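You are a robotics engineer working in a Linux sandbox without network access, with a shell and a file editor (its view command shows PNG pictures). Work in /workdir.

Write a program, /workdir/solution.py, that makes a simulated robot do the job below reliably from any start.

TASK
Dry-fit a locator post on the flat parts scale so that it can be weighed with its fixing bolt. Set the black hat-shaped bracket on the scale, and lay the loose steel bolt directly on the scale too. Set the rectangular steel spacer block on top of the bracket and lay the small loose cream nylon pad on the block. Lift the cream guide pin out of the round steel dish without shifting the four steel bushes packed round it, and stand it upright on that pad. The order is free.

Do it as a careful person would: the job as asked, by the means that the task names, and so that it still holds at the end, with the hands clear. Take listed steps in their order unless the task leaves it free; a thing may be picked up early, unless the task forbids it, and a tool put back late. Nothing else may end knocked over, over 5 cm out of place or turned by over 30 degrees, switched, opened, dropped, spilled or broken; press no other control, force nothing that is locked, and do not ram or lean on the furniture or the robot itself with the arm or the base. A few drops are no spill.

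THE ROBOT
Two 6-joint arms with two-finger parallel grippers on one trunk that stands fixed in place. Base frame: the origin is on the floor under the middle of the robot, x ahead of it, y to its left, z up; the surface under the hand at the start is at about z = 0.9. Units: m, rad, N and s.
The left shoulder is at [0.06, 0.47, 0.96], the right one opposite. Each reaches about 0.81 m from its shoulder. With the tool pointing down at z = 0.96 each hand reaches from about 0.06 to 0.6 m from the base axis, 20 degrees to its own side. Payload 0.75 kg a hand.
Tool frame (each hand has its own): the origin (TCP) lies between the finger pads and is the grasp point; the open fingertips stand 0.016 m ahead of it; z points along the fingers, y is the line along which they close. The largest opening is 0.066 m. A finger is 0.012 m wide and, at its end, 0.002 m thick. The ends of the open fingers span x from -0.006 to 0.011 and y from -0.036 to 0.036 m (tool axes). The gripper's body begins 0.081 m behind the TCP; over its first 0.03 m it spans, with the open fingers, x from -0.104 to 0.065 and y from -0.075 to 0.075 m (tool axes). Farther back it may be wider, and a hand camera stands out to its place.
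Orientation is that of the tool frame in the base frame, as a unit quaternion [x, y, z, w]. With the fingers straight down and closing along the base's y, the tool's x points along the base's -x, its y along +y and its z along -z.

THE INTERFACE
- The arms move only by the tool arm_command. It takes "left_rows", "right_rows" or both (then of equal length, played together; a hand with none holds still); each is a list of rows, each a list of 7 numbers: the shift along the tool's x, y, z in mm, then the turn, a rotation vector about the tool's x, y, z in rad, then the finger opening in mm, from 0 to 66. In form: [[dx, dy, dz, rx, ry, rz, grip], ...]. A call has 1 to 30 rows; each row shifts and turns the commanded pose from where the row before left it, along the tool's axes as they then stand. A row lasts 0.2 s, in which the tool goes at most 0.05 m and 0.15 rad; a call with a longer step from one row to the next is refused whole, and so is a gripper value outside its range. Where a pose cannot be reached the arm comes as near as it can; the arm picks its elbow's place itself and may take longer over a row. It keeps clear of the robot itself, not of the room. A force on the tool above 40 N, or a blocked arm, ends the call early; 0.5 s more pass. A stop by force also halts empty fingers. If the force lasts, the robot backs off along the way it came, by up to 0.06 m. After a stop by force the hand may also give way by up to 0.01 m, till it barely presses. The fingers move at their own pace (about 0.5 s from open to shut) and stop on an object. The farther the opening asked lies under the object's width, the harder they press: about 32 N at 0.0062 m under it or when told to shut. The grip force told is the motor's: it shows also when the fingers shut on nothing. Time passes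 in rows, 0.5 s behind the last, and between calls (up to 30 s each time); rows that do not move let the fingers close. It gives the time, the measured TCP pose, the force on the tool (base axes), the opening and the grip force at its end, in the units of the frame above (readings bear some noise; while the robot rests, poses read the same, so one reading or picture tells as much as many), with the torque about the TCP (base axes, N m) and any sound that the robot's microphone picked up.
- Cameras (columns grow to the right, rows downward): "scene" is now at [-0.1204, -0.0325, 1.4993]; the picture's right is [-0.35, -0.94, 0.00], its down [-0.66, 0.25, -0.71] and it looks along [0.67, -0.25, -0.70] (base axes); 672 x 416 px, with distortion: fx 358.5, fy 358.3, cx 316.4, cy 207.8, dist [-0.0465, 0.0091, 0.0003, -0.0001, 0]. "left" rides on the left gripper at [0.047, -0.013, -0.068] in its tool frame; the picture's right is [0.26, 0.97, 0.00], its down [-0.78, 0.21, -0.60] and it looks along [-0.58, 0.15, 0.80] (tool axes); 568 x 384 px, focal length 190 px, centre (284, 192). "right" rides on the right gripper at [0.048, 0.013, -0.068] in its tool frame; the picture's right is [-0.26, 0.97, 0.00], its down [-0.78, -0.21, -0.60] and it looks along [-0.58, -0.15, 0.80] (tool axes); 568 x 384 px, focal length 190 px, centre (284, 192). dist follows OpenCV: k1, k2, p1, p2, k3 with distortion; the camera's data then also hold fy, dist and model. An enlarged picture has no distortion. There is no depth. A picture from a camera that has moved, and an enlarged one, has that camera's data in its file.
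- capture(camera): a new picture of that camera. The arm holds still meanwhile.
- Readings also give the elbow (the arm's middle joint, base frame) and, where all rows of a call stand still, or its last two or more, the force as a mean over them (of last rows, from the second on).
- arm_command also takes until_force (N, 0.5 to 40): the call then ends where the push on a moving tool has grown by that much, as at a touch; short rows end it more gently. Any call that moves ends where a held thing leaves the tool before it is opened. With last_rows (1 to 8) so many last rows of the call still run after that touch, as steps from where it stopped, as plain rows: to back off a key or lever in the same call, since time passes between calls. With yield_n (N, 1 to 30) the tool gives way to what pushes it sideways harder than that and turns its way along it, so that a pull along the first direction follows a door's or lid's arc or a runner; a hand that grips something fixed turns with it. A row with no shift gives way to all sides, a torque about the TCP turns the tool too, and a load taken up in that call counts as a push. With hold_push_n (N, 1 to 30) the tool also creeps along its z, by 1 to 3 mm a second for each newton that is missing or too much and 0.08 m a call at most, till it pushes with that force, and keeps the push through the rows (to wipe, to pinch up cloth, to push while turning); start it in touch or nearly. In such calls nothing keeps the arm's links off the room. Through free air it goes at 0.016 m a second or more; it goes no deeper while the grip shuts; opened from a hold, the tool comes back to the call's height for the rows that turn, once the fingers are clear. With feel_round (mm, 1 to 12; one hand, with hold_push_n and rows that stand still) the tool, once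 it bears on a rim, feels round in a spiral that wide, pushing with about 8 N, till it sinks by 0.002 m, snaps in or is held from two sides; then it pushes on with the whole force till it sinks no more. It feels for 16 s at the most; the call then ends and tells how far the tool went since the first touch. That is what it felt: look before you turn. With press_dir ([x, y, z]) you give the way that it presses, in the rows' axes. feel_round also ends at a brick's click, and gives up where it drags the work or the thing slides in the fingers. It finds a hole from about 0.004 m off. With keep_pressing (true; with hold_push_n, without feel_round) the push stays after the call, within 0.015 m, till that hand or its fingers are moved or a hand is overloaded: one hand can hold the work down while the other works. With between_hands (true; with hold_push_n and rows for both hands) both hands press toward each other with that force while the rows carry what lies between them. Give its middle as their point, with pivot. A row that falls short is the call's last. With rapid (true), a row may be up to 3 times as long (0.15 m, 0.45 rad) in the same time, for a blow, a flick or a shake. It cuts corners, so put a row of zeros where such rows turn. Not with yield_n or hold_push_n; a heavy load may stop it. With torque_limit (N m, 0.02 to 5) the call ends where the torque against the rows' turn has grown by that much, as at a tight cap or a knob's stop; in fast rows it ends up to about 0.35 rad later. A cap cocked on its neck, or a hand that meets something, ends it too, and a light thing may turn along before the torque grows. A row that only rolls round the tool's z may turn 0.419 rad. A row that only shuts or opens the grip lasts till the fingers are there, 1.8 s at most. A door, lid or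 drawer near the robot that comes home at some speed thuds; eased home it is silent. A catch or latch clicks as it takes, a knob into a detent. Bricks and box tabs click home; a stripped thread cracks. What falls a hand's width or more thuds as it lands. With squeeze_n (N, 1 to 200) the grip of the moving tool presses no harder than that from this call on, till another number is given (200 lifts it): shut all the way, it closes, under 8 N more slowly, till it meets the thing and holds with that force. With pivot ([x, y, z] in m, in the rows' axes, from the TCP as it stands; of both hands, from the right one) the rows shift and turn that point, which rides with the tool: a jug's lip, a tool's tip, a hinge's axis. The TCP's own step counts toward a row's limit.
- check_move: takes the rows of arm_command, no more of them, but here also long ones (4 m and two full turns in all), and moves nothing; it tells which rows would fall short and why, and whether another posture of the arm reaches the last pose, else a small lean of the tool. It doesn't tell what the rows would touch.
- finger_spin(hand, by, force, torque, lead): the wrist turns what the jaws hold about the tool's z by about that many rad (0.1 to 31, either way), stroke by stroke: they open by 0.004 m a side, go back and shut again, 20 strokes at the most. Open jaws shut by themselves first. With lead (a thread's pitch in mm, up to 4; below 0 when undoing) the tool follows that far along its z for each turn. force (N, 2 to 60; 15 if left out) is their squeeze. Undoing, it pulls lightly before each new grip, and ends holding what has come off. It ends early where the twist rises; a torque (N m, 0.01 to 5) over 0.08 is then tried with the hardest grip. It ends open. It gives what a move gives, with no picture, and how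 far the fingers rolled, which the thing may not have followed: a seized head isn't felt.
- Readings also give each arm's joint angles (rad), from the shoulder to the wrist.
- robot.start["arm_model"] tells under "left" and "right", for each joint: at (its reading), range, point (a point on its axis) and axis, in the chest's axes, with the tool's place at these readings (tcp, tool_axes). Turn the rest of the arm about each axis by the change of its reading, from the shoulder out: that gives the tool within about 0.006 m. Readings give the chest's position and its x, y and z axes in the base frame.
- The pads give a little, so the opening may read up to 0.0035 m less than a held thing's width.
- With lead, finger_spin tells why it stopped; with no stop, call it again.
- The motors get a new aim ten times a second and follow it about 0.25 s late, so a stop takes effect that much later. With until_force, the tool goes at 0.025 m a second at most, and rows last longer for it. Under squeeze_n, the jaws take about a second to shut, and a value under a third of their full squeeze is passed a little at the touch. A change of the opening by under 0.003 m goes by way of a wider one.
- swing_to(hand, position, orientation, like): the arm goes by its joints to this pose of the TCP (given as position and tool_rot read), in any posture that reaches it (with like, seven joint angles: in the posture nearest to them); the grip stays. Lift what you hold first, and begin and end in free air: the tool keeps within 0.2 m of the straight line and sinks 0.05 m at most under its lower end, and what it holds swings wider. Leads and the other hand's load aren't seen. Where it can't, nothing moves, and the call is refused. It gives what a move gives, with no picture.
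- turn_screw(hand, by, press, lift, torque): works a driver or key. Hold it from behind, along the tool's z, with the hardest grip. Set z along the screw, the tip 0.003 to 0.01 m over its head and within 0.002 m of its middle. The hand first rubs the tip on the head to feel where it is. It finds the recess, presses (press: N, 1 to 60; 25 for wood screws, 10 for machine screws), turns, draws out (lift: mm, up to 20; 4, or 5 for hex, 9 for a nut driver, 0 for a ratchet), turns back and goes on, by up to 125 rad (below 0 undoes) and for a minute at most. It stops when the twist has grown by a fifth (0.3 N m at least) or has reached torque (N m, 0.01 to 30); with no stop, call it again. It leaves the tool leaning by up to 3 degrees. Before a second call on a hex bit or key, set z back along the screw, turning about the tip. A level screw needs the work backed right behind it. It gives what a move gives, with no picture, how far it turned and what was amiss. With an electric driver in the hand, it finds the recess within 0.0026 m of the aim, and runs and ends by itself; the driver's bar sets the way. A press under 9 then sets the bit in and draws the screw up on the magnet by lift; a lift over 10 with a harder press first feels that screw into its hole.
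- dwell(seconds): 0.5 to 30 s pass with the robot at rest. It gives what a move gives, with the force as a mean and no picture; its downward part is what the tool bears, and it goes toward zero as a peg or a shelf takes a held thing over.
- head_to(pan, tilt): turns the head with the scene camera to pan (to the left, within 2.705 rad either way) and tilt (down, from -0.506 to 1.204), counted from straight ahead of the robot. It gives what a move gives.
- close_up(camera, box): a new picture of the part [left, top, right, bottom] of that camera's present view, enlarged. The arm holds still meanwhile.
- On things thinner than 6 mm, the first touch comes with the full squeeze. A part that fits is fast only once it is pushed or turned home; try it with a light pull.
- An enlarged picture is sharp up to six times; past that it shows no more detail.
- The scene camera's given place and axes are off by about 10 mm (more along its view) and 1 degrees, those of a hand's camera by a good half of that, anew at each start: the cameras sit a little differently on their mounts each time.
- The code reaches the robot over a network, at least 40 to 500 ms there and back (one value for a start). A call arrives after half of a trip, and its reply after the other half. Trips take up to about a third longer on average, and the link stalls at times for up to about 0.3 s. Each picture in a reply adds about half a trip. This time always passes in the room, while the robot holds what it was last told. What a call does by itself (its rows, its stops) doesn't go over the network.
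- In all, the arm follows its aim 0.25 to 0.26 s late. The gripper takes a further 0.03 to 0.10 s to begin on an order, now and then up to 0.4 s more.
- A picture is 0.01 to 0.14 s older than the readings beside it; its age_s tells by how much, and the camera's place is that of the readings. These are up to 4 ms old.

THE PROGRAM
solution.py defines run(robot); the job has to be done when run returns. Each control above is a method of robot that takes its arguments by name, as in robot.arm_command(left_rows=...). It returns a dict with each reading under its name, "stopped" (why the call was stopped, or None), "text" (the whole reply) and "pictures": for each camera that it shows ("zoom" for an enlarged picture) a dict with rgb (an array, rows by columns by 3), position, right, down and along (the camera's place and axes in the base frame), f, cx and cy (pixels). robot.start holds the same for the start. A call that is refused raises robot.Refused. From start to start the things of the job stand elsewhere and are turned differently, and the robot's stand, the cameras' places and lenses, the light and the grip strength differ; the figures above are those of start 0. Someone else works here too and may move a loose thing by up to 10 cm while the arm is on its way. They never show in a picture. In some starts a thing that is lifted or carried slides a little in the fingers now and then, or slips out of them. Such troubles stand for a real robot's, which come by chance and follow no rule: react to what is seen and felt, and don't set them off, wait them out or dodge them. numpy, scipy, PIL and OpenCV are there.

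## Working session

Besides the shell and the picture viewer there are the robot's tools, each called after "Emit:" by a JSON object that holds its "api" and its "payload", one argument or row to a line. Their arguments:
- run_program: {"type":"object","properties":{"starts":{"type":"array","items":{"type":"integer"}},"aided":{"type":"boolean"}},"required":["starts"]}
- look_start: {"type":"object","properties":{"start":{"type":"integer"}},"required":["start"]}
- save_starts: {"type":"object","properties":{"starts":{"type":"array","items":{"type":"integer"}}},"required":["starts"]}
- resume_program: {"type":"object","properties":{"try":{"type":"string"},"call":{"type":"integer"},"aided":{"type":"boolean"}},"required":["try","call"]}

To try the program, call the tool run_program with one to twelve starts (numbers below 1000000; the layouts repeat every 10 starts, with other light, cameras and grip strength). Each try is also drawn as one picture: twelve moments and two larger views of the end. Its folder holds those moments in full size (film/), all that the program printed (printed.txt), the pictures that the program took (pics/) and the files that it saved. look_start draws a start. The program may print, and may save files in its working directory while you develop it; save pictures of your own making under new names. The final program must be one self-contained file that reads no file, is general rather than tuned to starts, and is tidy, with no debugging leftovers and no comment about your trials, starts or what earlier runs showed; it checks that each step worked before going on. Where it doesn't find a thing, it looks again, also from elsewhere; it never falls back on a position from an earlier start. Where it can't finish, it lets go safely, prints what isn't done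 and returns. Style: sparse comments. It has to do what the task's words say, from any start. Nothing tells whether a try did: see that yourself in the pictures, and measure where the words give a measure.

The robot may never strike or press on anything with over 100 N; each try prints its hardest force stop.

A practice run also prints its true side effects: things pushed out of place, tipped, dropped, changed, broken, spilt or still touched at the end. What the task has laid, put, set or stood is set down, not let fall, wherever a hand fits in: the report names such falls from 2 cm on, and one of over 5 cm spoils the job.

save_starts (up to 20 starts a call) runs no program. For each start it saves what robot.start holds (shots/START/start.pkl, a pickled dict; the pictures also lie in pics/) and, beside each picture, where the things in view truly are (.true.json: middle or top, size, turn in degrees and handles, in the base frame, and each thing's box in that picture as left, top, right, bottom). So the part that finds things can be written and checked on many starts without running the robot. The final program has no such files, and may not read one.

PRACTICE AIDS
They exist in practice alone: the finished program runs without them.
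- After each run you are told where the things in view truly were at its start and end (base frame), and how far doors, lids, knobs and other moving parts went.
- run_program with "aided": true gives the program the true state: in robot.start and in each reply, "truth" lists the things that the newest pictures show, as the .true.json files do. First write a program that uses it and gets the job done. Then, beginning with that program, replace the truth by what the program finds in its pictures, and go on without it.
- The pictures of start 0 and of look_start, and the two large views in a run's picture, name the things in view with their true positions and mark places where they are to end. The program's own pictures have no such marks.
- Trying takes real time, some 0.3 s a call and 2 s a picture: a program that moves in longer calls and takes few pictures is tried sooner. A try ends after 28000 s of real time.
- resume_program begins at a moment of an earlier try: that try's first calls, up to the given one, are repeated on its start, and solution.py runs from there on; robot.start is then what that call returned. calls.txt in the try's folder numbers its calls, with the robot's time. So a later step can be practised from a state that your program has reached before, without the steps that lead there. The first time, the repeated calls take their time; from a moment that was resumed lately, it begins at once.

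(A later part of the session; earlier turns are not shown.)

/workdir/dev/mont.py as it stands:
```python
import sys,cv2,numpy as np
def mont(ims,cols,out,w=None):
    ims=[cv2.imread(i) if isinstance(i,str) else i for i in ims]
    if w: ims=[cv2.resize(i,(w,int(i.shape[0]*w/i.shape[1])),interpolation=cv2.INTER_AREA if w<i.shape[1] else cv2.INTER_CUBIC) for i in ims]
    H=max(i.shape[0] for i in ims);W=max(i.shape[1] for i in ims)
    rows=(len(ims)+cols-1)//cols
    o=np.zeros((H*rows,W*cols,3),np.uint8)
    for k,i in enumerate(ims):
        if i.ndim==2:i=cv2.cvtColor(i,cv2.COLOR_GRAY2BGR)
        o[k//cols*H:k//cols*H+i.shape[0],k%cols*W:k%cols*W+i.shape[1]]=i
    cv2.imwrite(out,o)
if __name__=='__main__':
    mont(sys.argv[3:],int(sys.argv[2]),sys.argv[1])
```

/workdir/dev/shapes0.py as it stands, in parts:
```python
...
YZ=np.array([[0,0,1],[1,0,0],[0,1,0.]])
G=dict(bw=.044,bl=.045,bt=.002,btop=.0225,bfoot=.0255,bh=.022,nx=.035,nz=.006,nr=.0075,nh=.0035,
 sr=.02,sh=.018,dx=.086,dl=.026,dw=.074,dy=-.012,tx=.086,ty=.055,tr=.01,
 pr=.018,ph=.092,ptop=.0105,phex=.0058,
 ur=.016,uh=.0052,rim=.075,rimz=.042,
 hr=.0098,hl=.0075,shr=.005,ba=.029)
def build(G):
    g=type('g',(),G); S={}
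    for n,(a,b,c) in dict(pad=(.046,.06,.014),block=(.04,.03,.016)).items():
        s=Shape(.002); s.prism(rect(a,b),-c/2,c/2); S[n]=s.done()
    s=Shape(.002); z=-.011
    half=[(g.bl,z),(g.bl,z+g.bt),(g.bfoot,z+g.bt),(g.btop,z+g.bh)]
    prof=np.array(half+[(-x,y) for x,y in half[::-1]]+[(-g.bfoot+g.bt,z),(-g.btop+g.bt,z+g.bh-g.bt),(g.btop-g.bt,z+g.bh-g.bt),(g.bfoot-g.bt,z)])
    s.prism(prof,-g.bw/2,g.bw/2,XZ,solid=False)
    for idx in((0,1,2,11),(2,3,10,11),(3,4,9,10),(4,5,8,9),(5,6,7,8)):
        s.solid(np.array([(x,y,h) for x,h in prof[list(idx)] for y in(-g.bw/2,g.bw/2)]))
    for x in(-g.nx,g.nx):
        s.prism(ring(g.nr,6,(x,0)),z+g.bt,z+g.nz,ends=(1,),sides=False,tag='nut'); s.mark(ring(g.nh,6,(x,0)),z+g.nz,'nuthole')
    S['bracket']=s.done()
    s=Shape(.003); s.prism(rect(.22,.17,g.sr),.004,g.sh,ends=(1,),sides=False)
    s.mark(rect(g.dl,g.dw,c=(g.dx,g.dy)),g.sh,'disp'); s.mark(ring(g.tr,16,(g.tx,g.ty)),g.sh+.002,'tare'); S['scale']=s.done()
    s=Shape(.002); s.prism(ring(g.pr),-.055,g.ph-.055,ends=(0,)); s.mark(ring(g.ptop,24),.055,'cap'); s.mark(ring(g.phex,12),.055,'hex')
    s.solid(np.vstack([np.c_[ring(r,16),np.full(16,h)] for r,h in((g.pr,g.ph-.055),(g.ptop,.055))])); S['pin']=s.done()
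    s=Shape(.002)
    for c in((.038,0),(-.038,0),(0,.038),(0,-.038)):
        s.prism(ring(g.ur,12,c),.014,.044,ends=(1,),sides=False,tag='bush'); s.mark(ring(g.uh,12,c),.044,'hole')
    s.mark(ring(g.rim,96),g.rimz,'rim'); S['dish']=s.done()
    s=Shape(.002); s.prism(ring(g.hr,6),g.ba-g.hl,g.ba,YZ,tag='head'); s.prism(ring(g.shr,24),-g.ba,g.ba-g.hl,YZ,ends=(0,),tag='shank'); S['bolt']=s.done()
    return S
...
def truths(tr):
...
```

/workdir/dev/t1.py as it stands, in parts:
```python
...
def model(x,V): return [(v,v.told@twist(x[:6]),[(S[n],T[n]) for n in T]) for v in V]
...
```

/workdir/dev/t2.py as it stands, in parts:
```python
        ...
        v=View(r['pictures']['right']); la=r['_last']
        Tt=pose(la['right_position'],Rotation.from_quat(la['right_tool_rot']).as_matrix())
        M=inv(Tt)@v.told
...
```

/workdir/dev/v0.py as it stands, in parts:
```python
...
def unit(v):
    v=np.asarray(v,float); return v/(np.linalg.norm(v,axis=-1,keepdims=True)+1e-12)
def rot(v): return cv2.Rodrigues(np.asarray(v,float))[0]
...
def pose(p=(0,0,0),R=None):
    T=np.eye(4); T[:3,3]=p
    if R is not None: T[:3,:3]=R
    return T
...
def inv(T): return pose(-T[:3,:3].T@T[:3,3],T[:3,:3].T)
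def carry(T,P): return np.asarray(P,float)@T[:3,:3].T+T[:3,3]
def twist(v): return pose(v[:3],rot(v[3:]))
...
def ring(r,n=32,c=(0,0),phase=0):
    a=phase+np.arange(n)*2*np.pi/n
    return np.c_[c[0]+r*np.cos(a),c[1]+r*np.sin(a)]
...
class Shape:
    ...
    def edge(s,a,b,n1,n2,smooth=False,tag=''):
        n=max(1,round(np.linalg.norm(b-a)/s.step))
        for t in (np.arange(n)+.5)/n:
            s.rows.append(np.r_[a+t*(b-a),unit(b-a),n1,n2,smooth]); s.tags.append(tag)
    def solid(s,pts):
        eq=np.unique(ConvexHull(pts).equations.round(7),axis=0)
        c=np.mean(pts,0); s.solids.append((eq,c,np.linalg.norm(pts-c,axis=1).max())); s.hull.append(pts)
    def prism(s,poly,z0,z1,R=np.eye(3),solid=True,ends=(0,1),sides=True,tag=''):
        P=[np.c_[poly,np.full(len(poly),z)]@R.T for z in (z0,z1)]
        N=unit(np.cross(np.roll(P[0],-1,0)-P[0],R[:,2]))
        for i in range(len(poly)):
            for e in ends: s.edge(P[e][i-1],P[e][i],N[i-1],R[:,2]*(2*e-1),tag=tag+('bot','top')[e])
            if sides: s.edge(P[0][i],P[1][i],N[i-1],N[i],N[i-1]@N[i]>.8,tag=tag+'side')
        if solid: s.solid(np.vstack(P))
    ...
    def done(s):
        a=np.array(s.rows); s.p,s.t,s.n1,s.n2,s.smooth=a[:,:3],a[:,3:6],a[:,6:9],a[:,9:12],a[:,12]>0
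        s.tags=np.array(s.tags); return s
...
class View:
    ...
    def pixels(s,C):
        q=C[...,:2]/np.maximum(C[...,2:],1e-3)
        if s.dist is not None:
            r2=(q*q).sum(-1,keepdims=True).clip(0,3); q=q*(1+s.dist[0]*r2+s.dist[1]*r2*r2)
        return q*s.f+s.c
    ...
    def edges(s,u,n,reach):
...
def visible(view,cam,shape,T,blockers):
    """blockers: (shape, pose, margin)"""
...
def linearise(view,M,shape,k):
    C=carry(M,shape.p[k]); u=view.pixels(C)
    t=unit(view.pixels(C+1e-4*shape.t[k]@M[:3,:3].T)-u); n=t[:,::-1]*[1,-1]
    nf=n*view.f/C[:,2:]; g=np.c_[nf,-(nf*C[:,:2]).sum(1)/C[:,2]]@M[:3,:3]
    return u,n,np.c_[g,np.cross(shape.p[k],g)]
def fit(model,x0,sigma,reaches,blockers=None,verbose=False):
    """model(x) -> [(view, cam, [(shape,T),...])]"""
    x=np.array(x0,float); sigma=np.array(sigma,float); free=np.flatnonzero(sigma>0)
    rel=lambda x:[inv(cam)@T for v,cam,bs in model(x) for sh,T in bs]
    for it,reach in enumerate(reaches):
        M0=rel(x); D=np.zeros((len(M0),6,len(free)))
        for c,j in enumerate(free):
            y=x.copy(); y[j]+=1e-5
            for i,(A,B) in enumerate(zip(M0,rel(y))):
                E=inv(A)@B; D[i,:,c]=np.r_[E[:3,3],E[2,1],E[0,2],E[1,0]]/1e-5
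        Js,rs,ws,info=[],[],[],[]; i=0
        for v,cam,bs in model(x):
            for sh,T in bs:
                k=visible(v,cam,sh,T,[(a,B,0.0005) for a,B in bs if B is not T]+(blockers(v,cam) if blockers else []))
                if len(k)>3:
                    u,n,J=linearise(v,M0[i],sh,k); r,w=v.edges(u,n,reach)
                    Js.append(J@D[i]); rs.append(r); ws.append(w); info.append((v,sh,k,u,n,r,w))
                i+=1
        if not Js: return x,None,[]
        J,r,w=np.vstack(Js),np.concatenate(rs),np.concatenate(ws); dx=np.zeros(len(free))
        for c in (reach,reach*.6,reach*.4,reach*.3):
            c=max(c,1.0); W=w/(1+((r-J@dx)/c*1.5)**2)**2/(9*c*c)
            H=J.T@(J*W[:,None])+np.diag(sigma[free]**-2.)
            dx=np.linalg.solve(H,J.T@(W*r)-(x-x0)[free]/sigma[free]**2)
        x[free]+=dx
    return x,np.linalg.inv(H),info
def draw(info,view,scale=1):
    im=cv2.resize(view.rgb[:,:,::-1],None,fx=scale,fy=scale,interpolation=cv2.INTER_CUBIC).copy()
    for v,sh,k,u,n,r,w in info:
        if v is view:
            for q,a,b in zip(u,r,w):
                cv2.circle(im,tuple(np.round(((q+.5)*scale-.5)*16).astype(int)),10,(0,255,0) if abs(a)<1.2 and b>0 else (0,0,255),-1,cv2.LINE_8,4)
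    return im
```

View /workdir/view/a.png

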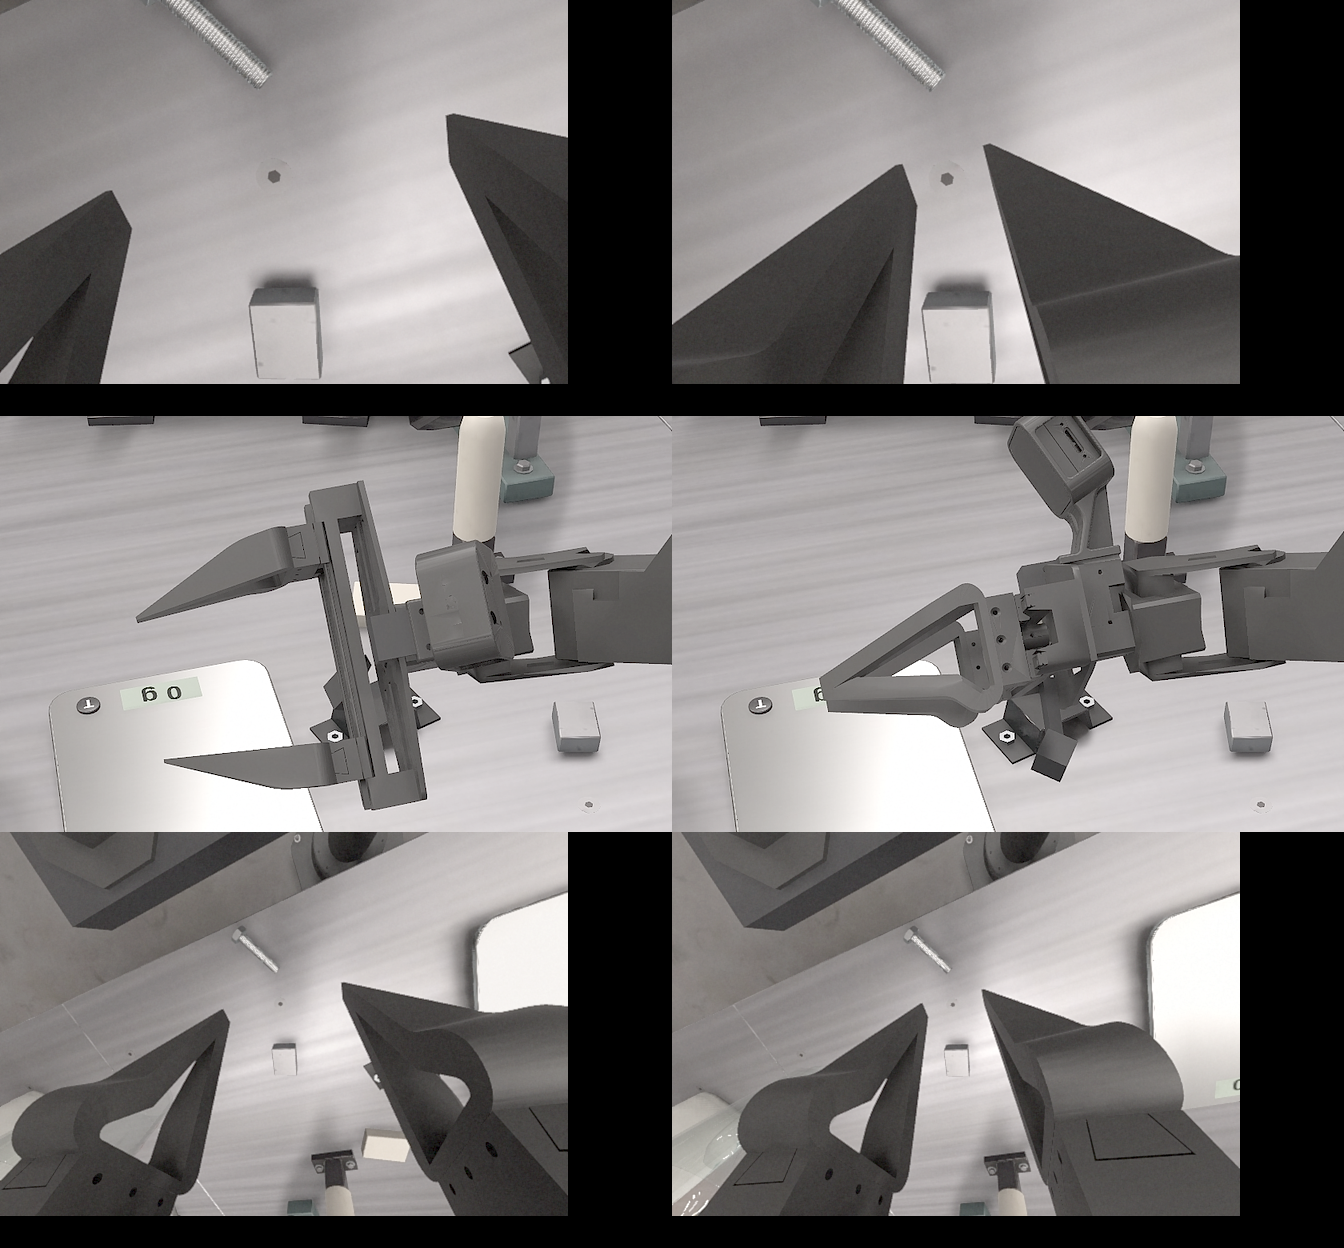

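```bash
cd /workdir/dev; cat >> v0.py <<'EOF'
def field(view,tol):
    cache=view.__dict__.setdefault('fields',{})
    if tol not in cache:
        if 'base' not in cache:
            gx,gy=(cv2.Sobel(view.img,cv2.CV_32F,*d,scale=.25) for d in((1,0),(0,1)))
            xx,yy,xy=(gx*gx).mean(2),(gy*gy).mean(2),(gx*gy).mean(2)
            mag=np.sqrt(xx+yy); ang=.5*np.arctan2(2*xy,xx-yy); m=np.maximum(mag-.02,0); m=m/(m+.06)
            cache['base']=[(m*np.cos(ang-b*np.pi/12)**16).astype(np.float32) for b in range(12)]
        disk=cv2.getStructuringElement(cv2.MORPH_ELLIPSE,(2*tol+1,)*2); out=[]
        for m in cache['base']:
            m=cv2.GaussianBlur(cv2.dilate(m,disk),(0,0),tol*.6)
            m=m-.7*cv2.blur(m,(8*tol+17,)*2); m[0]=m[-1]=m[:,0]=m[:,-1]=0
            out.append(m)
        cache[tol]=np.array(out)
    return cache[tol]
def lookup(view,tol,u,n):
    b=np.round(np.arctan2(n[...,1],n[...,0])*12/np.pi).astype(int)%12
    return field(view,tol)[b,(u[...,1]+.5).clip(0,view.h-1).astype(int),(u[...,0]+.5).clip(0,view.w-1).astype(int)]
def slopes(model,x,free):
    rel=lambda x:[inv(cam)@T for v,cam,bs in model(x) for sh,T in bs]
    M0=rel(x); D=np.zeros((len(M0),6,len(free)))
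    for c,j in enumerate(free):
        y=x.copy(); y[j]+=1e-5
        for i,(A,B) in enumerate(zip(M0,rel(y))):
            E=inv(A)@B; D[i,:,c]=np.r_[E[:3,3],E[2,1],E[0,2],E[1,0]]/1e-5
    return M0,D
def rough(model,x0,sigma,blockers=None,N=3000,tols=(8,6,4,3,2,2)):
    rng=np.random.default_rng(0); x0=np.array(x0,float); sigma=np.array(sigma,float); free=np.flatnonzero(sigma>0); s=sigma[free]
    X=rng.normal(size=(N,len(free)))*s*1.2; x=x0.copy()
    for tol in tols:
        M0,D=slopes(model,x,free); dX=X-(x-x0)[free]; score=0; count=0; i=0
        for v,cam,bs in model(x):
            for sh,T in bs:
                k=visible(v,cam,sh,T,[(a,B,0.0005) for a,B in bs if B is not T]+(blockers(v,cam) if blockers else []))
                if len(k)>3:
                    u,n,_=linearise(v,M0[i],sh,k)
                    w=min(np.linalg.norm(np.diff(u,axis=0),axis=1).clip(0,8).sum()/len(k),8)*len(k)
                    j=np.unique(np.linspace(0,len(k)-1,int(np.clip(w/8,8,70))).astype(int)); P=sh.p[k[j]]
                    tw=dX@D[i].T
                    C=carry(M0[i],P+tw[:,None,:3]+np.cross(tw[:,None,3:],P))
                    score=score+lookup(v,tol,v.pixels(C),n[j]).sum(1); count+=len(j)
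                i+=1
        if not count: return x0
        score=score/count-0.004*((X/s)**2).sum(1)
        top=X[np.argsort(-score)[:40]]; x[free]=x0[free]+top[0]
        X=top[rng.integers(0,40,N)]+(top[rng.integers(0,40,N)]-top[rng.integers(0,40,N)])*.5+rng.normal(size=X.shape)*s*.025*tol*rng.random((N,1)); X[:40]=top
    return x
def quality(info,tol=1.5):
    return np.concatenate([(abs(i[5])<tol)&(i[6]>0) for i in info]).mean() if info else 0
def tool(la,h): return pose(la[h+'_position'],Rotation.from_quat(la[h+'_tool_rot']).as_matrix())
def shapefit(model,G,keys,gsig,build,xs,sigmas,reaches,blockers=None):
    """model(j,S,x): group j"""
    G=dict(G); G0=dict(G); xs=[np.array(x,float) for x in xs]
    for reach in reaches:
        S=build(G); dS=[]
        for kk in keys:
            for e in(1e-6,-1e-6):
                S2=build({**G,kk:G[kk]+e})
                if all(S2[n].p.shape==S[n].p.shape for n in S): break
            dS.append({id(S[n]):(S2[n].p-S[n].p)/e for n in S})
        A=np.diag(np.array(gsig,float)**-2.); bb=-A@np.array([G[k]-G0[k] for k in keys]); back=[]; infos=[]
        for j,x in enumerate(xs):
            sg=np.array(sigmas[j],float); free=np.flatnonzero(sg>0); m=lambda x:model(j,S,x)
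            M0,D=slopes(m,x,free); i=0; Js,Gs,rs,ws,info=[],[],[],[],[]
            for v,cam,bs in m(x):
                for sh,T in bs:
                    k=visible(v,cam,sh,T,[(a,B,0.0005) for a,B in bs if B is not T]+(blockers(v,cam) if blockers else []))
                    if len(k)>3:
                        u,n,J=linearise(v,M0[i],sh,k); r,w=v.edges(u,n,reach); info.append((v,sh,k,u,n,r,w))
                        Js.append(J@D[i]); Gs.append(np.array([(J[:,:3]*d[id(sh)][k]).sum(1) for d in dS]).T); rs.append(r); ws.append(w)
                    i+=1
            J,Gm,r,w=np.vstack(Js),np.vstack(Gs),np.concatenate(rs),np.concatenate(ws); c=max(reach*.5,1)
            W=w/(1+(r/c*1.5)**2)**2/(c*c)
            H=J.T@(J*W[:,None])+np.diag(sg[free]**-2.); g=J.T@(W*r)-x[free]/sg[free]**2; B=J.T@(Gm*W[:,None]); Hi=np.linalg.inv(H)
            A=A+Gm.T@(Gm*W[:,None])-B.T@Hi@B; bb=bb+Gm.T@(W*r)-B.T@Hi@g; back.append((free,Hi,g,B)); infos.append(info)
        d=np.linalg.solve(A,bb)
        for k,e in zip(keys,d): G[k]+=e
        for x,(free,Hi,g,B) in zip(xs,back): x[free]+=Hi@(g-B@d)
        print(reach,np.round(np.mean([quality(i,1) for i in infos]),3),flush=True)
    print({k:(round(float(G[k])*1000,2),round(float(e)*1000,2)) for k,e in zip(keys,np.sqrt(np.diag(np.linalg.inv(A))))})
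    return G,xs,infos
MOUNT={}
for h,s in(('left',-1),('right',1)):
    p=np.array([0.0473,0.0129*s,-0.068]); a=unit(np.array([-0.577,-0.152*s,0.802])); r=unit(np.cross(a,[0,0,1.]))*-1
    r=r*np.sign(r[1]); MOUNT[h]=pose(p,np.c_[r,np.cross(a,r),a])
EOF
cat > fingers.py <<'EOF'
from v0 import *
F=dict(ta=.006,tb=.006,tt=.0015,ty=0.,ia=.024,ib=.024,iy=.003,iy2=.003,oa=.024,oy=.022)
def fbuild(F):
    g=type('g',(),F); S={}
    for s in(-1,1):
        tip=np.array([(g.ta,g.ty,.016),(g.ta,g.ty+g.tt,.016),(-g.tb,g.ty+g.tt,.016),(-g.tb,g.ty,.016)])*[1,s,1]
        root=np.array([(g.ia,g.iy,-.044),(g.oa,g.oy,-.044),(-g.oa,g.oy,-.044),(-g.ib,g.iy2,-.044)])*[1,s,1]
        c=np.r_[tip,root].mean(0); N=unit(np.cross(np.roll(tip,-1,0)-tip,root-tip)); N=unit(np.cross(np.roll(root,-1,0)-root,root-tip)); N*=np.sign((N*(root-c)).sum(1))[:,None]
        sh=Shape(.001)
        for i in range(4):
            sh.edge(tip[i],tip[i]+(root[i]-tip[i])*(.65 if i==1 else .95),N[i-1],N[i],True,'l%d'%i)
            sh.edge(tip[i],tip[(i+1)%4],N[i],(0,0,1),True,'t')
        sh.hides=lambda eye,P,m=0:np.zeros(len(P),bool)
        S[s]=sh.done()
    return S
def fmodel(S,h,views,x):
    cam=MOUNT[h]@twist(x)
    return [(v,cam,[(S[s],pose((0,s*o/2,0))) for s in(-1,1)]) for v,o in views]
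EOF
cat > t3.py <<'EOF'
from fingers import *
from mont import mont
import glob,time
print(MOUNT['right'].round(3))
groups=[]
for f in sorted(glob.glob('/workdir/runs/00[45]*/log.pkl')):
    L=pickle.load(open(f,'rb'))
    for h in('right','left'):
        vs=[(View(r['pictures'].get(h) or r['pictures']['zoom']),r['_last'][h+'_opening']) for n,k,r in L if n in('capture','close_up') and k['camera']==h][:8]
        if vs: groups.append((h,vs))
n0=len(groups)
for s in range(20):
    d=pickle.load(open(f'/workdir/shots/{s}/start.pkl','rb'))
    for h in('right','left'): groups.append((h,[(View(d['pictures'][h]),d[h+'_opening'])]))
S=fbuild(F); sig=[.005]*3+[.01]*3; xs=[]
for h,vs in groups:
    t=time.time()
    x=rough(lambda x:fmodel(S,h,vs[:3],x),np.zeros(6),sig); xs.append(x)
    for v,o in vs: v.__dict__.pop('fields',0)
F2,xs,infos=shapefit(lambda j,S,x:fmodel(S,*groups[j],x),F,['tt','ty','ia','ib','iy','iy2','oa','oy','ta'],[.001,.0005]+[.01]*6+[.001],fbuild,xs,[sig]*len(xs),[8,6,6,4,4,3,3,2,2,2,2])
np.set_printoptions(suppress=True,linewidth=150)
for g,x,i in zip(groups[:16],xs,infos): print(g[0],(x[:3]*1000).round(1),np.degrees(x[3:]).round(2),round(quality(i,1),2))
print(np.mean(xs,0).round(4),np.std(xs,0).round(4),np.round([quality(i,1) for i in infos],2))
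j=n0-1
mont([draw(infos[j],v,1) for v,o in groups[j][1]][:6],2,'/workdir/view/a.png')
pickle.dump((F2,xs),open('fing.pkl','wb'))
EOF
time python3 t3.py
```

```text
[[-0.255 -0.776 -0.577  0.047]
 [ 0.967 -0.204 -0.152  0.013]
 [ 0.    -0.597  0.802 -0.068]
 [ 0.     0.     0.     1.   ]]
8 0.274
6 0.7
6 0.847
4 0.926
4 0.942
3 0.949
3 0.95
2 0.951
2 0.952
2 0.953
2 0.953
{'tt': (1.4, 0.08), 'ty': (0.24, 0.03), 'ia': (21.25, 0.12), 'ib': (27.3, 0.17), 'iy': (4.87, 0.08), 'iy2': (5.9, 0.05), 'oa': (16.07, 0.13), 'oy': (27.65, 0.2), 'ta': (3.59, 0.04)}
right [2.  4.6 0.5] [-0.22 -0.07  0.14] 0.85
left [ 3.3 -3.4  1.4] [-0.44 -0.1  -0.4 ] 0.86
right [2.1 1.9 2.2] [-0.25  0.27 -0.03] 0.86
left [ -2.2   1.6 -11.9] [-0.05 -0.02 -0.32] 0.88
right [ 2.5  0.7 -8.4] [-0.08 -0.54 -0.71] 0.84
left [-8.2  4.  -0.2] [-0.22  0.23 -0.12] 0.83
right [ 1.8  1.  -8.9] [-0.03 -0.18 -0.88] 0.8
right [3.  2.  2.7] [-0.12 -0.1  -0.05] 1.0
left [ 1.1  0.1 -5.5] [-0.15  0.59  0.64] 1.0
right [-1.9  3.4  2.2] [-0.26 -0.09  0.06] 1.0
left [ 0.9  4.  -0.5] [-0.03  0.78 -0.51] 0.99
right [1.9 4.5 0.8] [-0.28 -0.03  0.1 ] 1.0
left [ 2.9 -3.8  1.8] [-0.48  0.16 -0.43] 0.99
right [2.2 1.9 2.2] [-0.25  0.22 -0.03] 0.99
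left [ -2.2   1.3 -11.4] [-0.14  0.02 -0.33] 0.99
right [-2.4  6.2  6.5] [-0.22  0.53  0.17] 1.0
[ 0.0003  0.0022  0.0012 -0.0013  0.0009 -0.0011] [0.0033 0.0033 0.0074 0.0053 0.0057 0.0067] [0.85 0.86 0.86 0.88 0.84 0.83 0.8  1.   1.   1.   0.99 1.   0.99 0.99 0.99 1.   0.75 1.   0.94 1.   0.97 1.   1.   1.   0.94 1.   1.   1.   0.88
 1.   0.98 0.98 0.96 1.   0.96 1.   0.93 1.   0.98 1.   0.96 1.   0.99 0.99 0.72 1.   1.  ]
real	1m13.102s
user	0m53.366s
sys	0m19.690s
```

View /workdir/view/a.png

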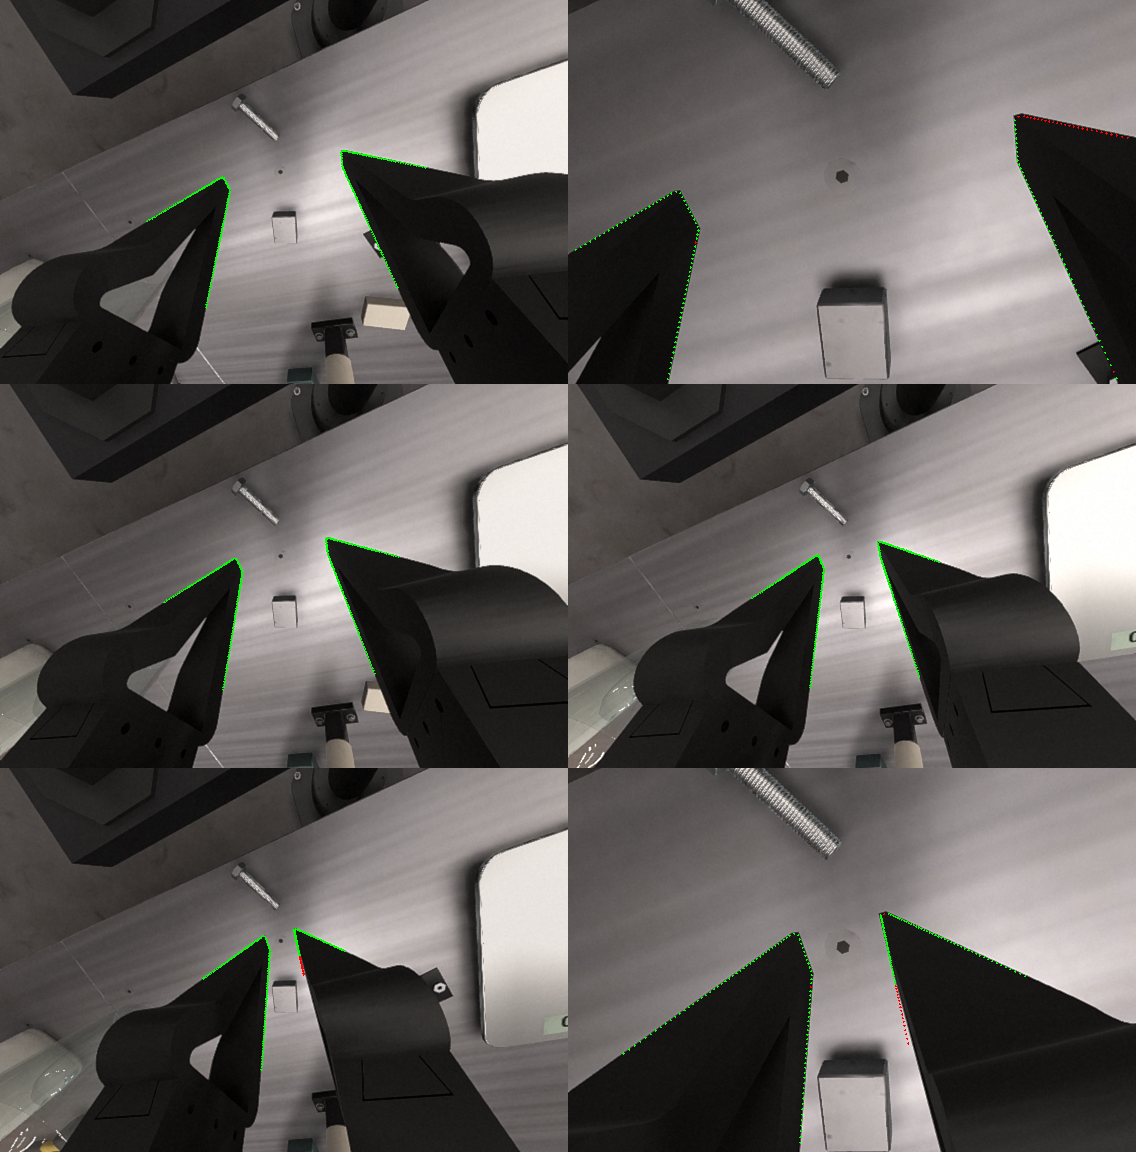

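```bash
cd /workdir/dev; sed -i 's/^F=dict(.*/F=dict(ta=.0048,tb=.0048,tt=.0014,ty=0.00024,ia=.0225,ib=.0261,iy=.0049,iy2=.0059,oa=.0173,oy=.02765)/' fingers.py
cat >> fingers.py <<'EOF'
FS={}
for s in(-1,1):
    sh=Shape(1)
    sec=lambda z,a,b,y0,y1:[(x,s*y,z) for x in(a,-b) for y in(y0,y1)]
    sh.solid(np.array(sec(.016,.0048,.0048,0,.0015)+sec(-.044,.0225,.026,.005,.0285)))
    sh.solid(np.array(sec(-.030,.018,.021,.004,.023)+sec(-.042,.027,.026,.005,.032)+sec(-.052,.028,.03,.005,.033)+sec(-.085,.02,.03,.006,.033)))
    FS[s]=sh
def fblock(Ttool,o,m=.001): return [(FS[s],Ttool@pose((0,s*o/2,0)),m) for s in(-1,1)]
def calib(h,views):
    S=fbuild(F); sig=[.0035,.0035,.008]+[.006]*3; m=lambda x:fmodel(S,h,views,x)
    x=rough(m,np.zeros(6),sig); x,C,info=fit2(m,np.zeros(6),x,sig,[4,3,2,2]); return MOUNT[h]@twist(x)
EOF
python3 - <<'EOF'
s=open('v0.py').read()
s=s.replace("def fit(model,x0,sigma,reaches,blockers=None,verbose=False):","def fit(model,x0,sigma,reaches,blockers=None): return fit2(model,x0,x0,sigma,reaches,blockers)\ndef fit2(model,x0,x,sigma,reaches,blockers=None):").replace("x=np.array(x0,float); sigma=np.array(sigma,float); free=np.flatnonzero(sigma>0)\n    rel","x=np.array(x,float); sigma=np.array(sigma,float); free=np.flatnonzero(sigma>0)\n    rel")
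open('v0.py','w').write(s)
s=open('shapes0.py').read()
s=s.replace("dw=.074,dy=-.012","dw=.06,dy=0.").replace("dl=.026","dl=.024").replace("dx=.086","dx=.087")
s=s.replace("s.prism(ring(g.hr,6),g.ba-g.hl,g.ba,YZ,tag='head'); s.prism(ring(g.shr,24),-g.ba,g.ba-g.hl,YZ,ends=(0,),tag='shank')","B=rot((0,g.btilt*20,0))@YZ; s.prism(ring(g.hr,6,(0,g.bz)),-g.ba,g.hl-g.ba,B,tag='head'); s.prism(ring(g.shr,24,(0,g.bz)),g.hl-g.ba,g.ba,B,ends=(1,),tag='shank')").replace("ba=.029)","ba=.029,btilt=.0035,bz=-.0018)")
open('shapes0.py','w').write(s)
EOF
cat > t4.py <<'EOF'
from shapes0 import *
from fingers import *
from mont import mont
import glob,time
np.set_printoptions(suppress=True,linewidth=170)
S=build(G); out={}
for f in sorted(glob.glob('/workdir/runs/004*/log.pkl')):
    L=pickle.load(open(f,'rb')); T=truths(L[0][2]['truth']); print(f)
    for h in('right','left'):
        M=calib(h,[(View(L[0][2]['pictures'][h]),L[0][2][h+'_opening'])]); ims=[]; out[f,h]=[]
        for i,(n,k,r) in enumerate(L):
            if n=='capture' and k['camera']==h:
                v=View(r['pictures'][h]); la=r['_last']; Tt=tool(la,h); o=la[h+'_opening']
                cam=lambda x:pose(Tt[:3,3]+x[:3],rot(x[3:])@Tt[:3,:3])@M
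                m=lambda x:[(v,cam(x),[(S[n],T[n]) for n in T])]
                bl=lambda v,c:fblock(c@inv(M),o); sig=[.008]*3+[.05]*3
                t=time.time(); x=rough(m,np.zeros(6),sig,bl); x,C,info=fit2(m,np.zeros(6),x,sig,[5,4,3,2,2],bl)
                print(h,Tt[:3,3].round(3),np.round(la[h+'_joint angles'],2)[[0,1,3,4,5,6]],(x[:3]*1000).round(1),np.degrees(x[3:]).round(2),round(quality(info),2),round(time.time()-t,1))
                out[f,h].append((i,x,C,quality(info),M))
                ims.append(draw(info,v))
        if 'start8' in f and h=='right': mont(ims[:8],2,'/workdir/view/a.png')
pickle.dump(out,open('loc.pkl','wb'))
EOF
time python3 t4.py
```

```text
/workdir/runs/004_start2/log.pkl
right [ 0.298 -0.164  1.044] [ 0.9   0.08  1.53  0.02  1.51 -0.04] [-9.9 -0.8  2.5] [4.65 2.59 1.43] 0.87 1.2
right [ 0.292 -0.171  0.983] [ 1.13 -0.02  1.92 -0.48  1.11  1.2 ] [-10.4  -2.5  -6.8] [1.75 3.81 0.24] 0.85 1.4
right [ 0.319 -0.128  1.014] [ 1.09  0.    1.82 -0.46  0.98  0.87] [-9.9 -3.4 -2.9] [1.96 3.4  0.58] 0.89 1.1
right [ 0.248 -0.082  1.056] [ 1.35  0.33  1.24 -0.52  1.74  1.83] [-10.5  -0.   -6.7] [1.36 5.2  1.63] 0.88 1.0
right [ 0.267 -0.208  1.008] [ 0.92 -0.08  1.84 -0.04  1.37 -0.38] [-9.  -1.   0.3] [4.27 2.74 0.93] 0.78 1.1
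right [ 0.307 -0.159  1.017] [0.89 0.08 1.62 0.02 1.36 0.05] [-7.   4.3  1.2] [2.4  3.37 0.62] 0.81 1.0
right [ 0.28  -0.17   1.014] [0.9  0.1  1.61 0.07 1.51 0.38] [-10.5   2.1   0.5] [4.54 1.92 0.75] 0.9 1.1
right [ 0.273 -0.17   1.043] [ 1.03 -0.13  1.81 -0.15  1.22  0.52] [-11.1  -0.8  -1.3] [3.22 2.35 1.18] 0.84 1.2
right [ 0.393 -0.122  0.994] [ 0.81  0.33  1.35 -0.01  1.32 -0.23] [-6.9 -2.1  0.7] [4.25 0.64 0.96] 0.93 1.1
right [ 0.427 -0.086  0.982] [ 0.82  0.34  1.44 -0.05  0.95 -0.04] [-4.9 -2.9  4.6] [ 2.63  1.42 -0.87] 0.91 0.8
right [ 0.278 -0.147  1.004] [ 1.03  0.02  1.74 -0.11  1.24  0.89] [-8.3  3.2 -5.5] [1.13 2.29 0.17] 0.78 0.9
right [ 0.256 -0.2    0.998] [ 1.16 -0.1   1.94 -0.38  1.28  1.66] [-10.1   2.7  -6.7] [-0.39  2.05  1.  ] 0.96 0.7
right [ 0.43  -0.13   1.011] [ 0.82  0.29  1.39 -0.2   1.16  0.55] [-7.2 -1.8  0.3] [3.83 1.98 0.85] 0.87 1.0
right [ 0.27  -0.162  1.005] [ 0.95 -0.05  1.82  0.05  1.2  -0.22] [-8.  -0.4  1.7] [4.11 2.06 0.65] 0.84 1.4
right [ 0.245 -0.229  1.003] [ 1.13 -0.33  2.16 -0.37  1.08  0.98] [-6.9  1.7 -6.5] [0.58 3.67 0.32] 0.75 1.0
right [ 0.344 -0.195  1.031] [ 0.79  0.2   1.42 -0.04  1.63  0.61] [-10.    1.3   2.6] [5.03 2.64 1.7 ] 0.9 1.1
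left [0.317 0.047 1.087] [ 1.22  0.23  1.29 -0.51  1.31  1.02] [-3.5  0.8 -1.6] [-3.43  1.44  2.16] 0.83 1.9
left [0.319 0.119 1.097] [ 0.97  0.26  1.11 -0.07  1.74 -0.01] [-4.1 -0.9  2.6] [-2.33  0.52  3.11] 0.83 1.2
left [0.332 0.037 1.073] [ 0.98  0.34  1.09  0.07  1.42 -0.31] [-2.8  1.4  2.2] [-2.78  1.44  3.19] 0.85 1.3
left [0.315 0.005 1.062] [ 1.15  0.23  1.38 -0.26  1.    0.57] [-4.6  2.5 -0.6] [-3.5   1.72  2.6 ] 0.85 1.8
left [0.33  0.017 1.093] [ 1.08  0.5   0.76 -0.13  1.65  0.75] [-4.2  0.3  2. ] [-2.61  1.04  2.87] 0.79 2.0
left [ 0.267 -0.002  1.068] [ 1.18  0.53  0.78 -0.06  1.72 -0.07] [-3.1  1.6 -1.2] [-2.25  0.82  2.9 ] 0.8 1.2
left [0.311 0.18  1.067] [ 0.9  -0.18  1.81 -0.09  1.11  0.24] [-5.1  0.8 -0.4] [-3.31  0.61  2.97] 0.73 1.5
left [0.411 0.172 1.113] [ 0.66  0.21  1.14  0.11  1.56 -0.46] [-2.5  1.9  3.8] [-2.86  0.74  3.23] 0.84 1.2
left [0.332 0.138 1.077] [ 1.11 -0.11  1.81 -0.61  0.96  1.01] [-6.6  0.2 -2.8] [-3.65  1.19  2.29] 0.79 1.4
left [0.361 0.125 1.093] [ 0.82 -0.13  1.8   0.12  0.7  -0.11] [-4.6  2.6  3.3] [-3.6   1.64  3.13] 0.82 1.5
/workdir/runs/004_start3/log.pkl
right [ 0.429 -0.252  1.003] [ 0.61  0.17  1.56 -0.17  1.3   1.29] [-2.7  3.4 -1.3] [0.79 0.06 2.59] 0.89 1.2
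right [ 0.36  -0.266  0.984] [ 0.58 -0.01  1.84  0.02  1.23  0.96] [-5.3  2.7 -0.2] [ 1.16 -0.48  2.47] 0.97 1.0
right [ 0.498 -0.255  1.042] [0.46 0.46 0.97 0.   1.69 0.83] [-1.2 -0.9  1.3] [ 1.92 -0.02  2.97] 0.95 1.1
right [ 0.374 -0.304  1.014] [ 0.47 -0.11  1.86  0.04  1.23  0.19] [-5.3 -0.2  0.1] [ 0.84 -0.63  2.54] 0.91 1.1
right [ 0.536 -0.198  0.991] [ 0.35  0.49  1.2   0.5   1.22 -1.1 ] [ 2.1 -1.9  1. ] [ 1.03 -1.56  1.81] 0.9 1.1
right [ 0.526 -0.221  1.025] [ 0.47  0.24  1.46  0.06  0.91 -0.08] [-2.4 -2.3 -0. ] [-0.01 -1.35  2.12] 0.94 1.9
right [ 0.385 -0.252  1.037] [ 0.56  0.11  1.52  0.06  1.52 -0.86] [-2.7 -2.7 -0.9] [ 1.5  -0.42  3.14] 0.89 2.6
right [ 0.416 -0.201  1.047] [ 0.72  0.32  1.19 -0.17  1.66  1.5 ] [-2.7  3.4 -0.3] [1.07 0.57 2.71] 0.92 1.5
right [ 0.549 -0.292  1.045] [ 0.36  0.65  0.65 -0.02  1.83  0.84] [-1.6  0.1 -0.4] [ 1.64 -0.07  3.07] 0.91 1.2
right [ 0.555 -0.189  0.991] [ 0.64  0.53  1.12 -0.39  1.18  0.84] [-3.2  0.  -1.4] [ 0.12 -0.16  2.52] 0.84 1.5
right [ 0.413 -0.11   1.031] [ 0.82  0.48  0.98 -0.06  1.61  0.23] [-3.8 -0.8  2. ] [1.54 0.23 2.99] 0.88 1.8
right [ 0.444 -0.267  1.021] [ 0.66  0.27  1.39 -0.38  1.53  1.51] [-4.2  2.7 -2.6] [0.5  0.55 2.71] 0.87 1.4
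right [ 0.423 -0.185  1.011] [0.65 0.34 1.27 0.05 1.51 0.26] [-4.7 -2.4  0.1] [ 2.05 -0.57  3.01] 0.95 1.8
right [ 0.427 -0.166  0.974] [ 0.85  0.24  1.62 -0.45  1.03  1.01] [-4.8 -1.6 -0.9] [0.46 0.27 2.85] 0.88 1.7
right [ 0.388 -0.093  1.005] [ 1.06  0.34  1.39 -0.56  1.25  1.32] [-4.2  1.9 -2.7] [-0.4   0.67  2.31] 0.88 2.4
right [ 0.472 -0.245  1.033] [ 0.57  0.36  1.17 -0.17  1.58  1.11] [-3.3  2.5 -0.1] [1.07 0.4  2.63] 0.89 1.9
left [0.508 0.106 1.095] [ 0.74  0.57  0.67 -0.15  1.48  0.19] [-1.2  5.6 -0.6] [ 2.16  0.77 -1.86] 0.89 1.8
left [0.417 0.098 1.081] [ 0.78  0.32  1.1   0.09  1.38 -0.37] [-0.1  7.2  1.3] [ 1.73  0.9  -2.33] 0.9 1.2
left [0.409 0.131 1.07 ] [ 0.72 -0.    1.71  0.21  0.73 -0.23] [ 0.5  4.9 -5.6] [ 1.77 -0.03 -2.11] 0.89 1.2
left [ 0.387 -0.058  1.067] [ 1.13  0.54  0.94 -0.43  1.05  0.58] [ 4.1  7.  -4.2] [ 2.48 -0.52 -1.28] 0.91 2.2
left [0.505 0.125 1.069] [ 0.52  0.47  0.97  0.4   1.32 -0.72] [-0.4  3.8 -3. ] [ 1.54  0.08 -2.82] 0.86 1.2
left [0.496 0.019 1.077] [ 0.78  0.48  1.    0.08  0.91 -0.18] [ 0.2  4.6 -4.5] [ 2.17 -0.77 -1.84] 0.89 1.3
left [0.396 0.018 1.1  ] [ 1.02  0.53  0.73 -0.26  1.5   0.43] [-0.6  6.5 -3. ] [ 2.59  0.15 -1.38] 0.93 1.2
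left [0.39  0.077 1.08 ] [ 0.81  0.5   0.81  0.17  1.7  -0.47] [-0.4  7.2  2.2] [ 1.31  0.75 -2.62] 0.9 1.3
left [0.464 0.091 1.062] [ 0.85  0.3   1.3  -0.34  0.98  0.49] [ 0.1  6.1 -2.8] [ 2.64  0.08 -1.38] 0.91 1.5
left [0.429 0.07  1.054] [ 0.93  0.28  1.35 -0.34  0.98  0.46] [ 1.7  6.6 -3.3] [ 2.44  0.3  -1.59] 0.93 1.2
/workdir/runs/004_start8/log.pkl
right [ 0.436 -0.227  1.018] [ 0.68  0.22  1.45 -0.24  1.35  1.  ] [-3.1  1.9  1.2] [ 2.05 -1.52 -6.26] 0.87 1.2
right [ 0.391 -0.148  1.02 ] [ 0.73  0.28  1.33  0.09  1.42 -0.85] [-1.5 -1.9  1.5] [-0.31 -0.32 -6.89] 0.88 1.6
right [ 0.447 -0.109  0.985] [ 0.77  0.77  0.64 -0.05  1.83  0.38] [-4.2 -1.5  2. ] [-0.33 -1.02 -6.79] 0.87 1.4
right [ 0.377 -0.165  0.981] [ 0.82  0.13  1.7  -0.14  1.05  0.34] [-4.  -0.3  1. ] [ 1.36  0.27 -6.21] 0.85 1.1
right [ 0.414 -0.214  1.011] [ 0.77  0.27  1.4  -0.31  1.49  1.57] [-2.   3.3  1.7] [ 1.6  -1.5  -6.65] 0.84 1.3
right [ 0.488 -0.174  1.019] [ 0.53  0.42  1.16  0.19  1.35 -0.76] [-2.6 -2.   1. ] [ 0.05  0.69 -6.53] 0.86 1.6
right [ 0.365 -0.08   0.987] [ 0.93  0.53  1.05 -0.06  1.6  -0.7 ] [-1.1 -2.6  0.9] [-0.01 -1.84 -6.64] 0.89 1.5
right [ 0.435 -0.202  1.003] [ 0.69  0.08  1.73 -0.19  0.89  0.34] [-3.5  1.   0.9] [ 2.34  0.28 -6.02] 0.85 1.3
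right [ 0.478 -0.054  0.985] [ 0.86  0.69  0.82 -0.22  1.37  0.58] [-4.5  2.   1.2] [ 1.6   0.17 -6.78] 0.85 1.5
right [ 0.478 -0.056  1.014] [ 0.62  0.72  0.73  0.5   1.48 -1.06] [-0.9 -0.9 -1.3] [-1.51  2.28 -6.03] 0.9 1.2
right [ 0.511 -0.202  0.968] [ 0.54  0.47  1.22 -0.01  1.26 -0.02] [-2.7 -0.7  0.9] [ 0.1   0.77 -5.42] 0.78 1.3
right [ 0.497 -0.216  1.059] [ 0.53  0.55  0.78 -0.02  1.78 -0.17] [-3.2 -1.9  0.9] [-0.72 -0.71 -7.22] 0.92 2.1
right [ 0.388 -0.13   1.023] [ 0.74  0.19  1.48  0.17  1.18 -0.71] [-2.1 -1.9 -0.4] [ 0.41  0.8  -6.57] 0.9 1.9
right [ 0.357 -0.037  1.058] [ 0.81  0.28  1.32  0.48  1.15 -0.86] [-3.  -0.1 -0.5] [-0.28  2.78 -6.18] 0.93 1.4
right [ 0.332 -0.128  0.99 ] [ 0.99  0.19  1.58 -0.21  1.24  1.39] [-4.2  2.3  2.6] [ 1.44 -0.05 -6.39] 0.92 1.5
right [ 0.43  -0.13   1.039] [ 0.91  0.68  0.68 -0.45  1.93  1.64] [-3.9  2.5  2. ] [ 2.12 -2.71 -6.53] 0.91 1.8
left [0.348 0.166 1.074] [ 0.68 -0.14  1.8   0.35  0.97 -0.55] [-1.7  2.3 -0.2] [-0.84  3.28  4.47] 0.92 1.6
left [0.374 0.151 1.078] [ 0.78 -0.03  1.63  0.02  1.03 -0.14] [-1.8  3.3 -0.1] [-1.2   2.29  5.25] 0.88 1.5
left [0.423 0.17  1.118] [ 0.68  0.34  0.92  0.02  1.73 -0.45] [-1.9  4.5  1.9] [0.38 0.71 5.63] 0.9 1.6
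left [0.337 0.031 1.113] [ 1.17  0.24  1.22 -0.48  1.23  0.81] [ 0.5  4.7 -0.9] [-2.98  1.49  5.03] 0.9 2.2
left [0.425 0.121 1.081] [ 0.84  0.26  1.21 -0.19  1.31  0.26] [-2.2  2.7  0.3] [-1.27  1.31  5.61] 0.93 1.8
left [ 0.447 -0.015  1.091] [ 0.84  0.61  0.69  0.18  1.26 -0.3 ] [-2.7  1.9  2.7] [-0.13  3.29  4.68] 0.89 1.5
left [0.447 0.024 1.074] [ 0.98  0.39  1.17 -0.48  0.96  0.74] [-1.2  2.9 -2.4] [-3.11  1.32  4.73] 0.93 1.9
left [0.338 0.089 1.086] [ 0.89  0.13  1.38  0.12  1.26 -0.16] [-1.6  4.3 -0. ] [-0.12  2.09  5.18] 0.91 1.7
left [0.484 0.103 1.072] [ 0.59  0.26  1.37  0.48  0.86 -0.78] [-1.5  3.  -1.7] [-1.48  3.62  3.82] 0.88 1.8
left [0.379 0.016 1.095] [ 0.97  0.48  0.82 -0.03  1.46  0.01] [-2.   5.3 -1.8] [-0.63  1.31  5.29] 0.86 1.8
real	2m0.551s
user	1m55.914s
sys	0m4.315s
```

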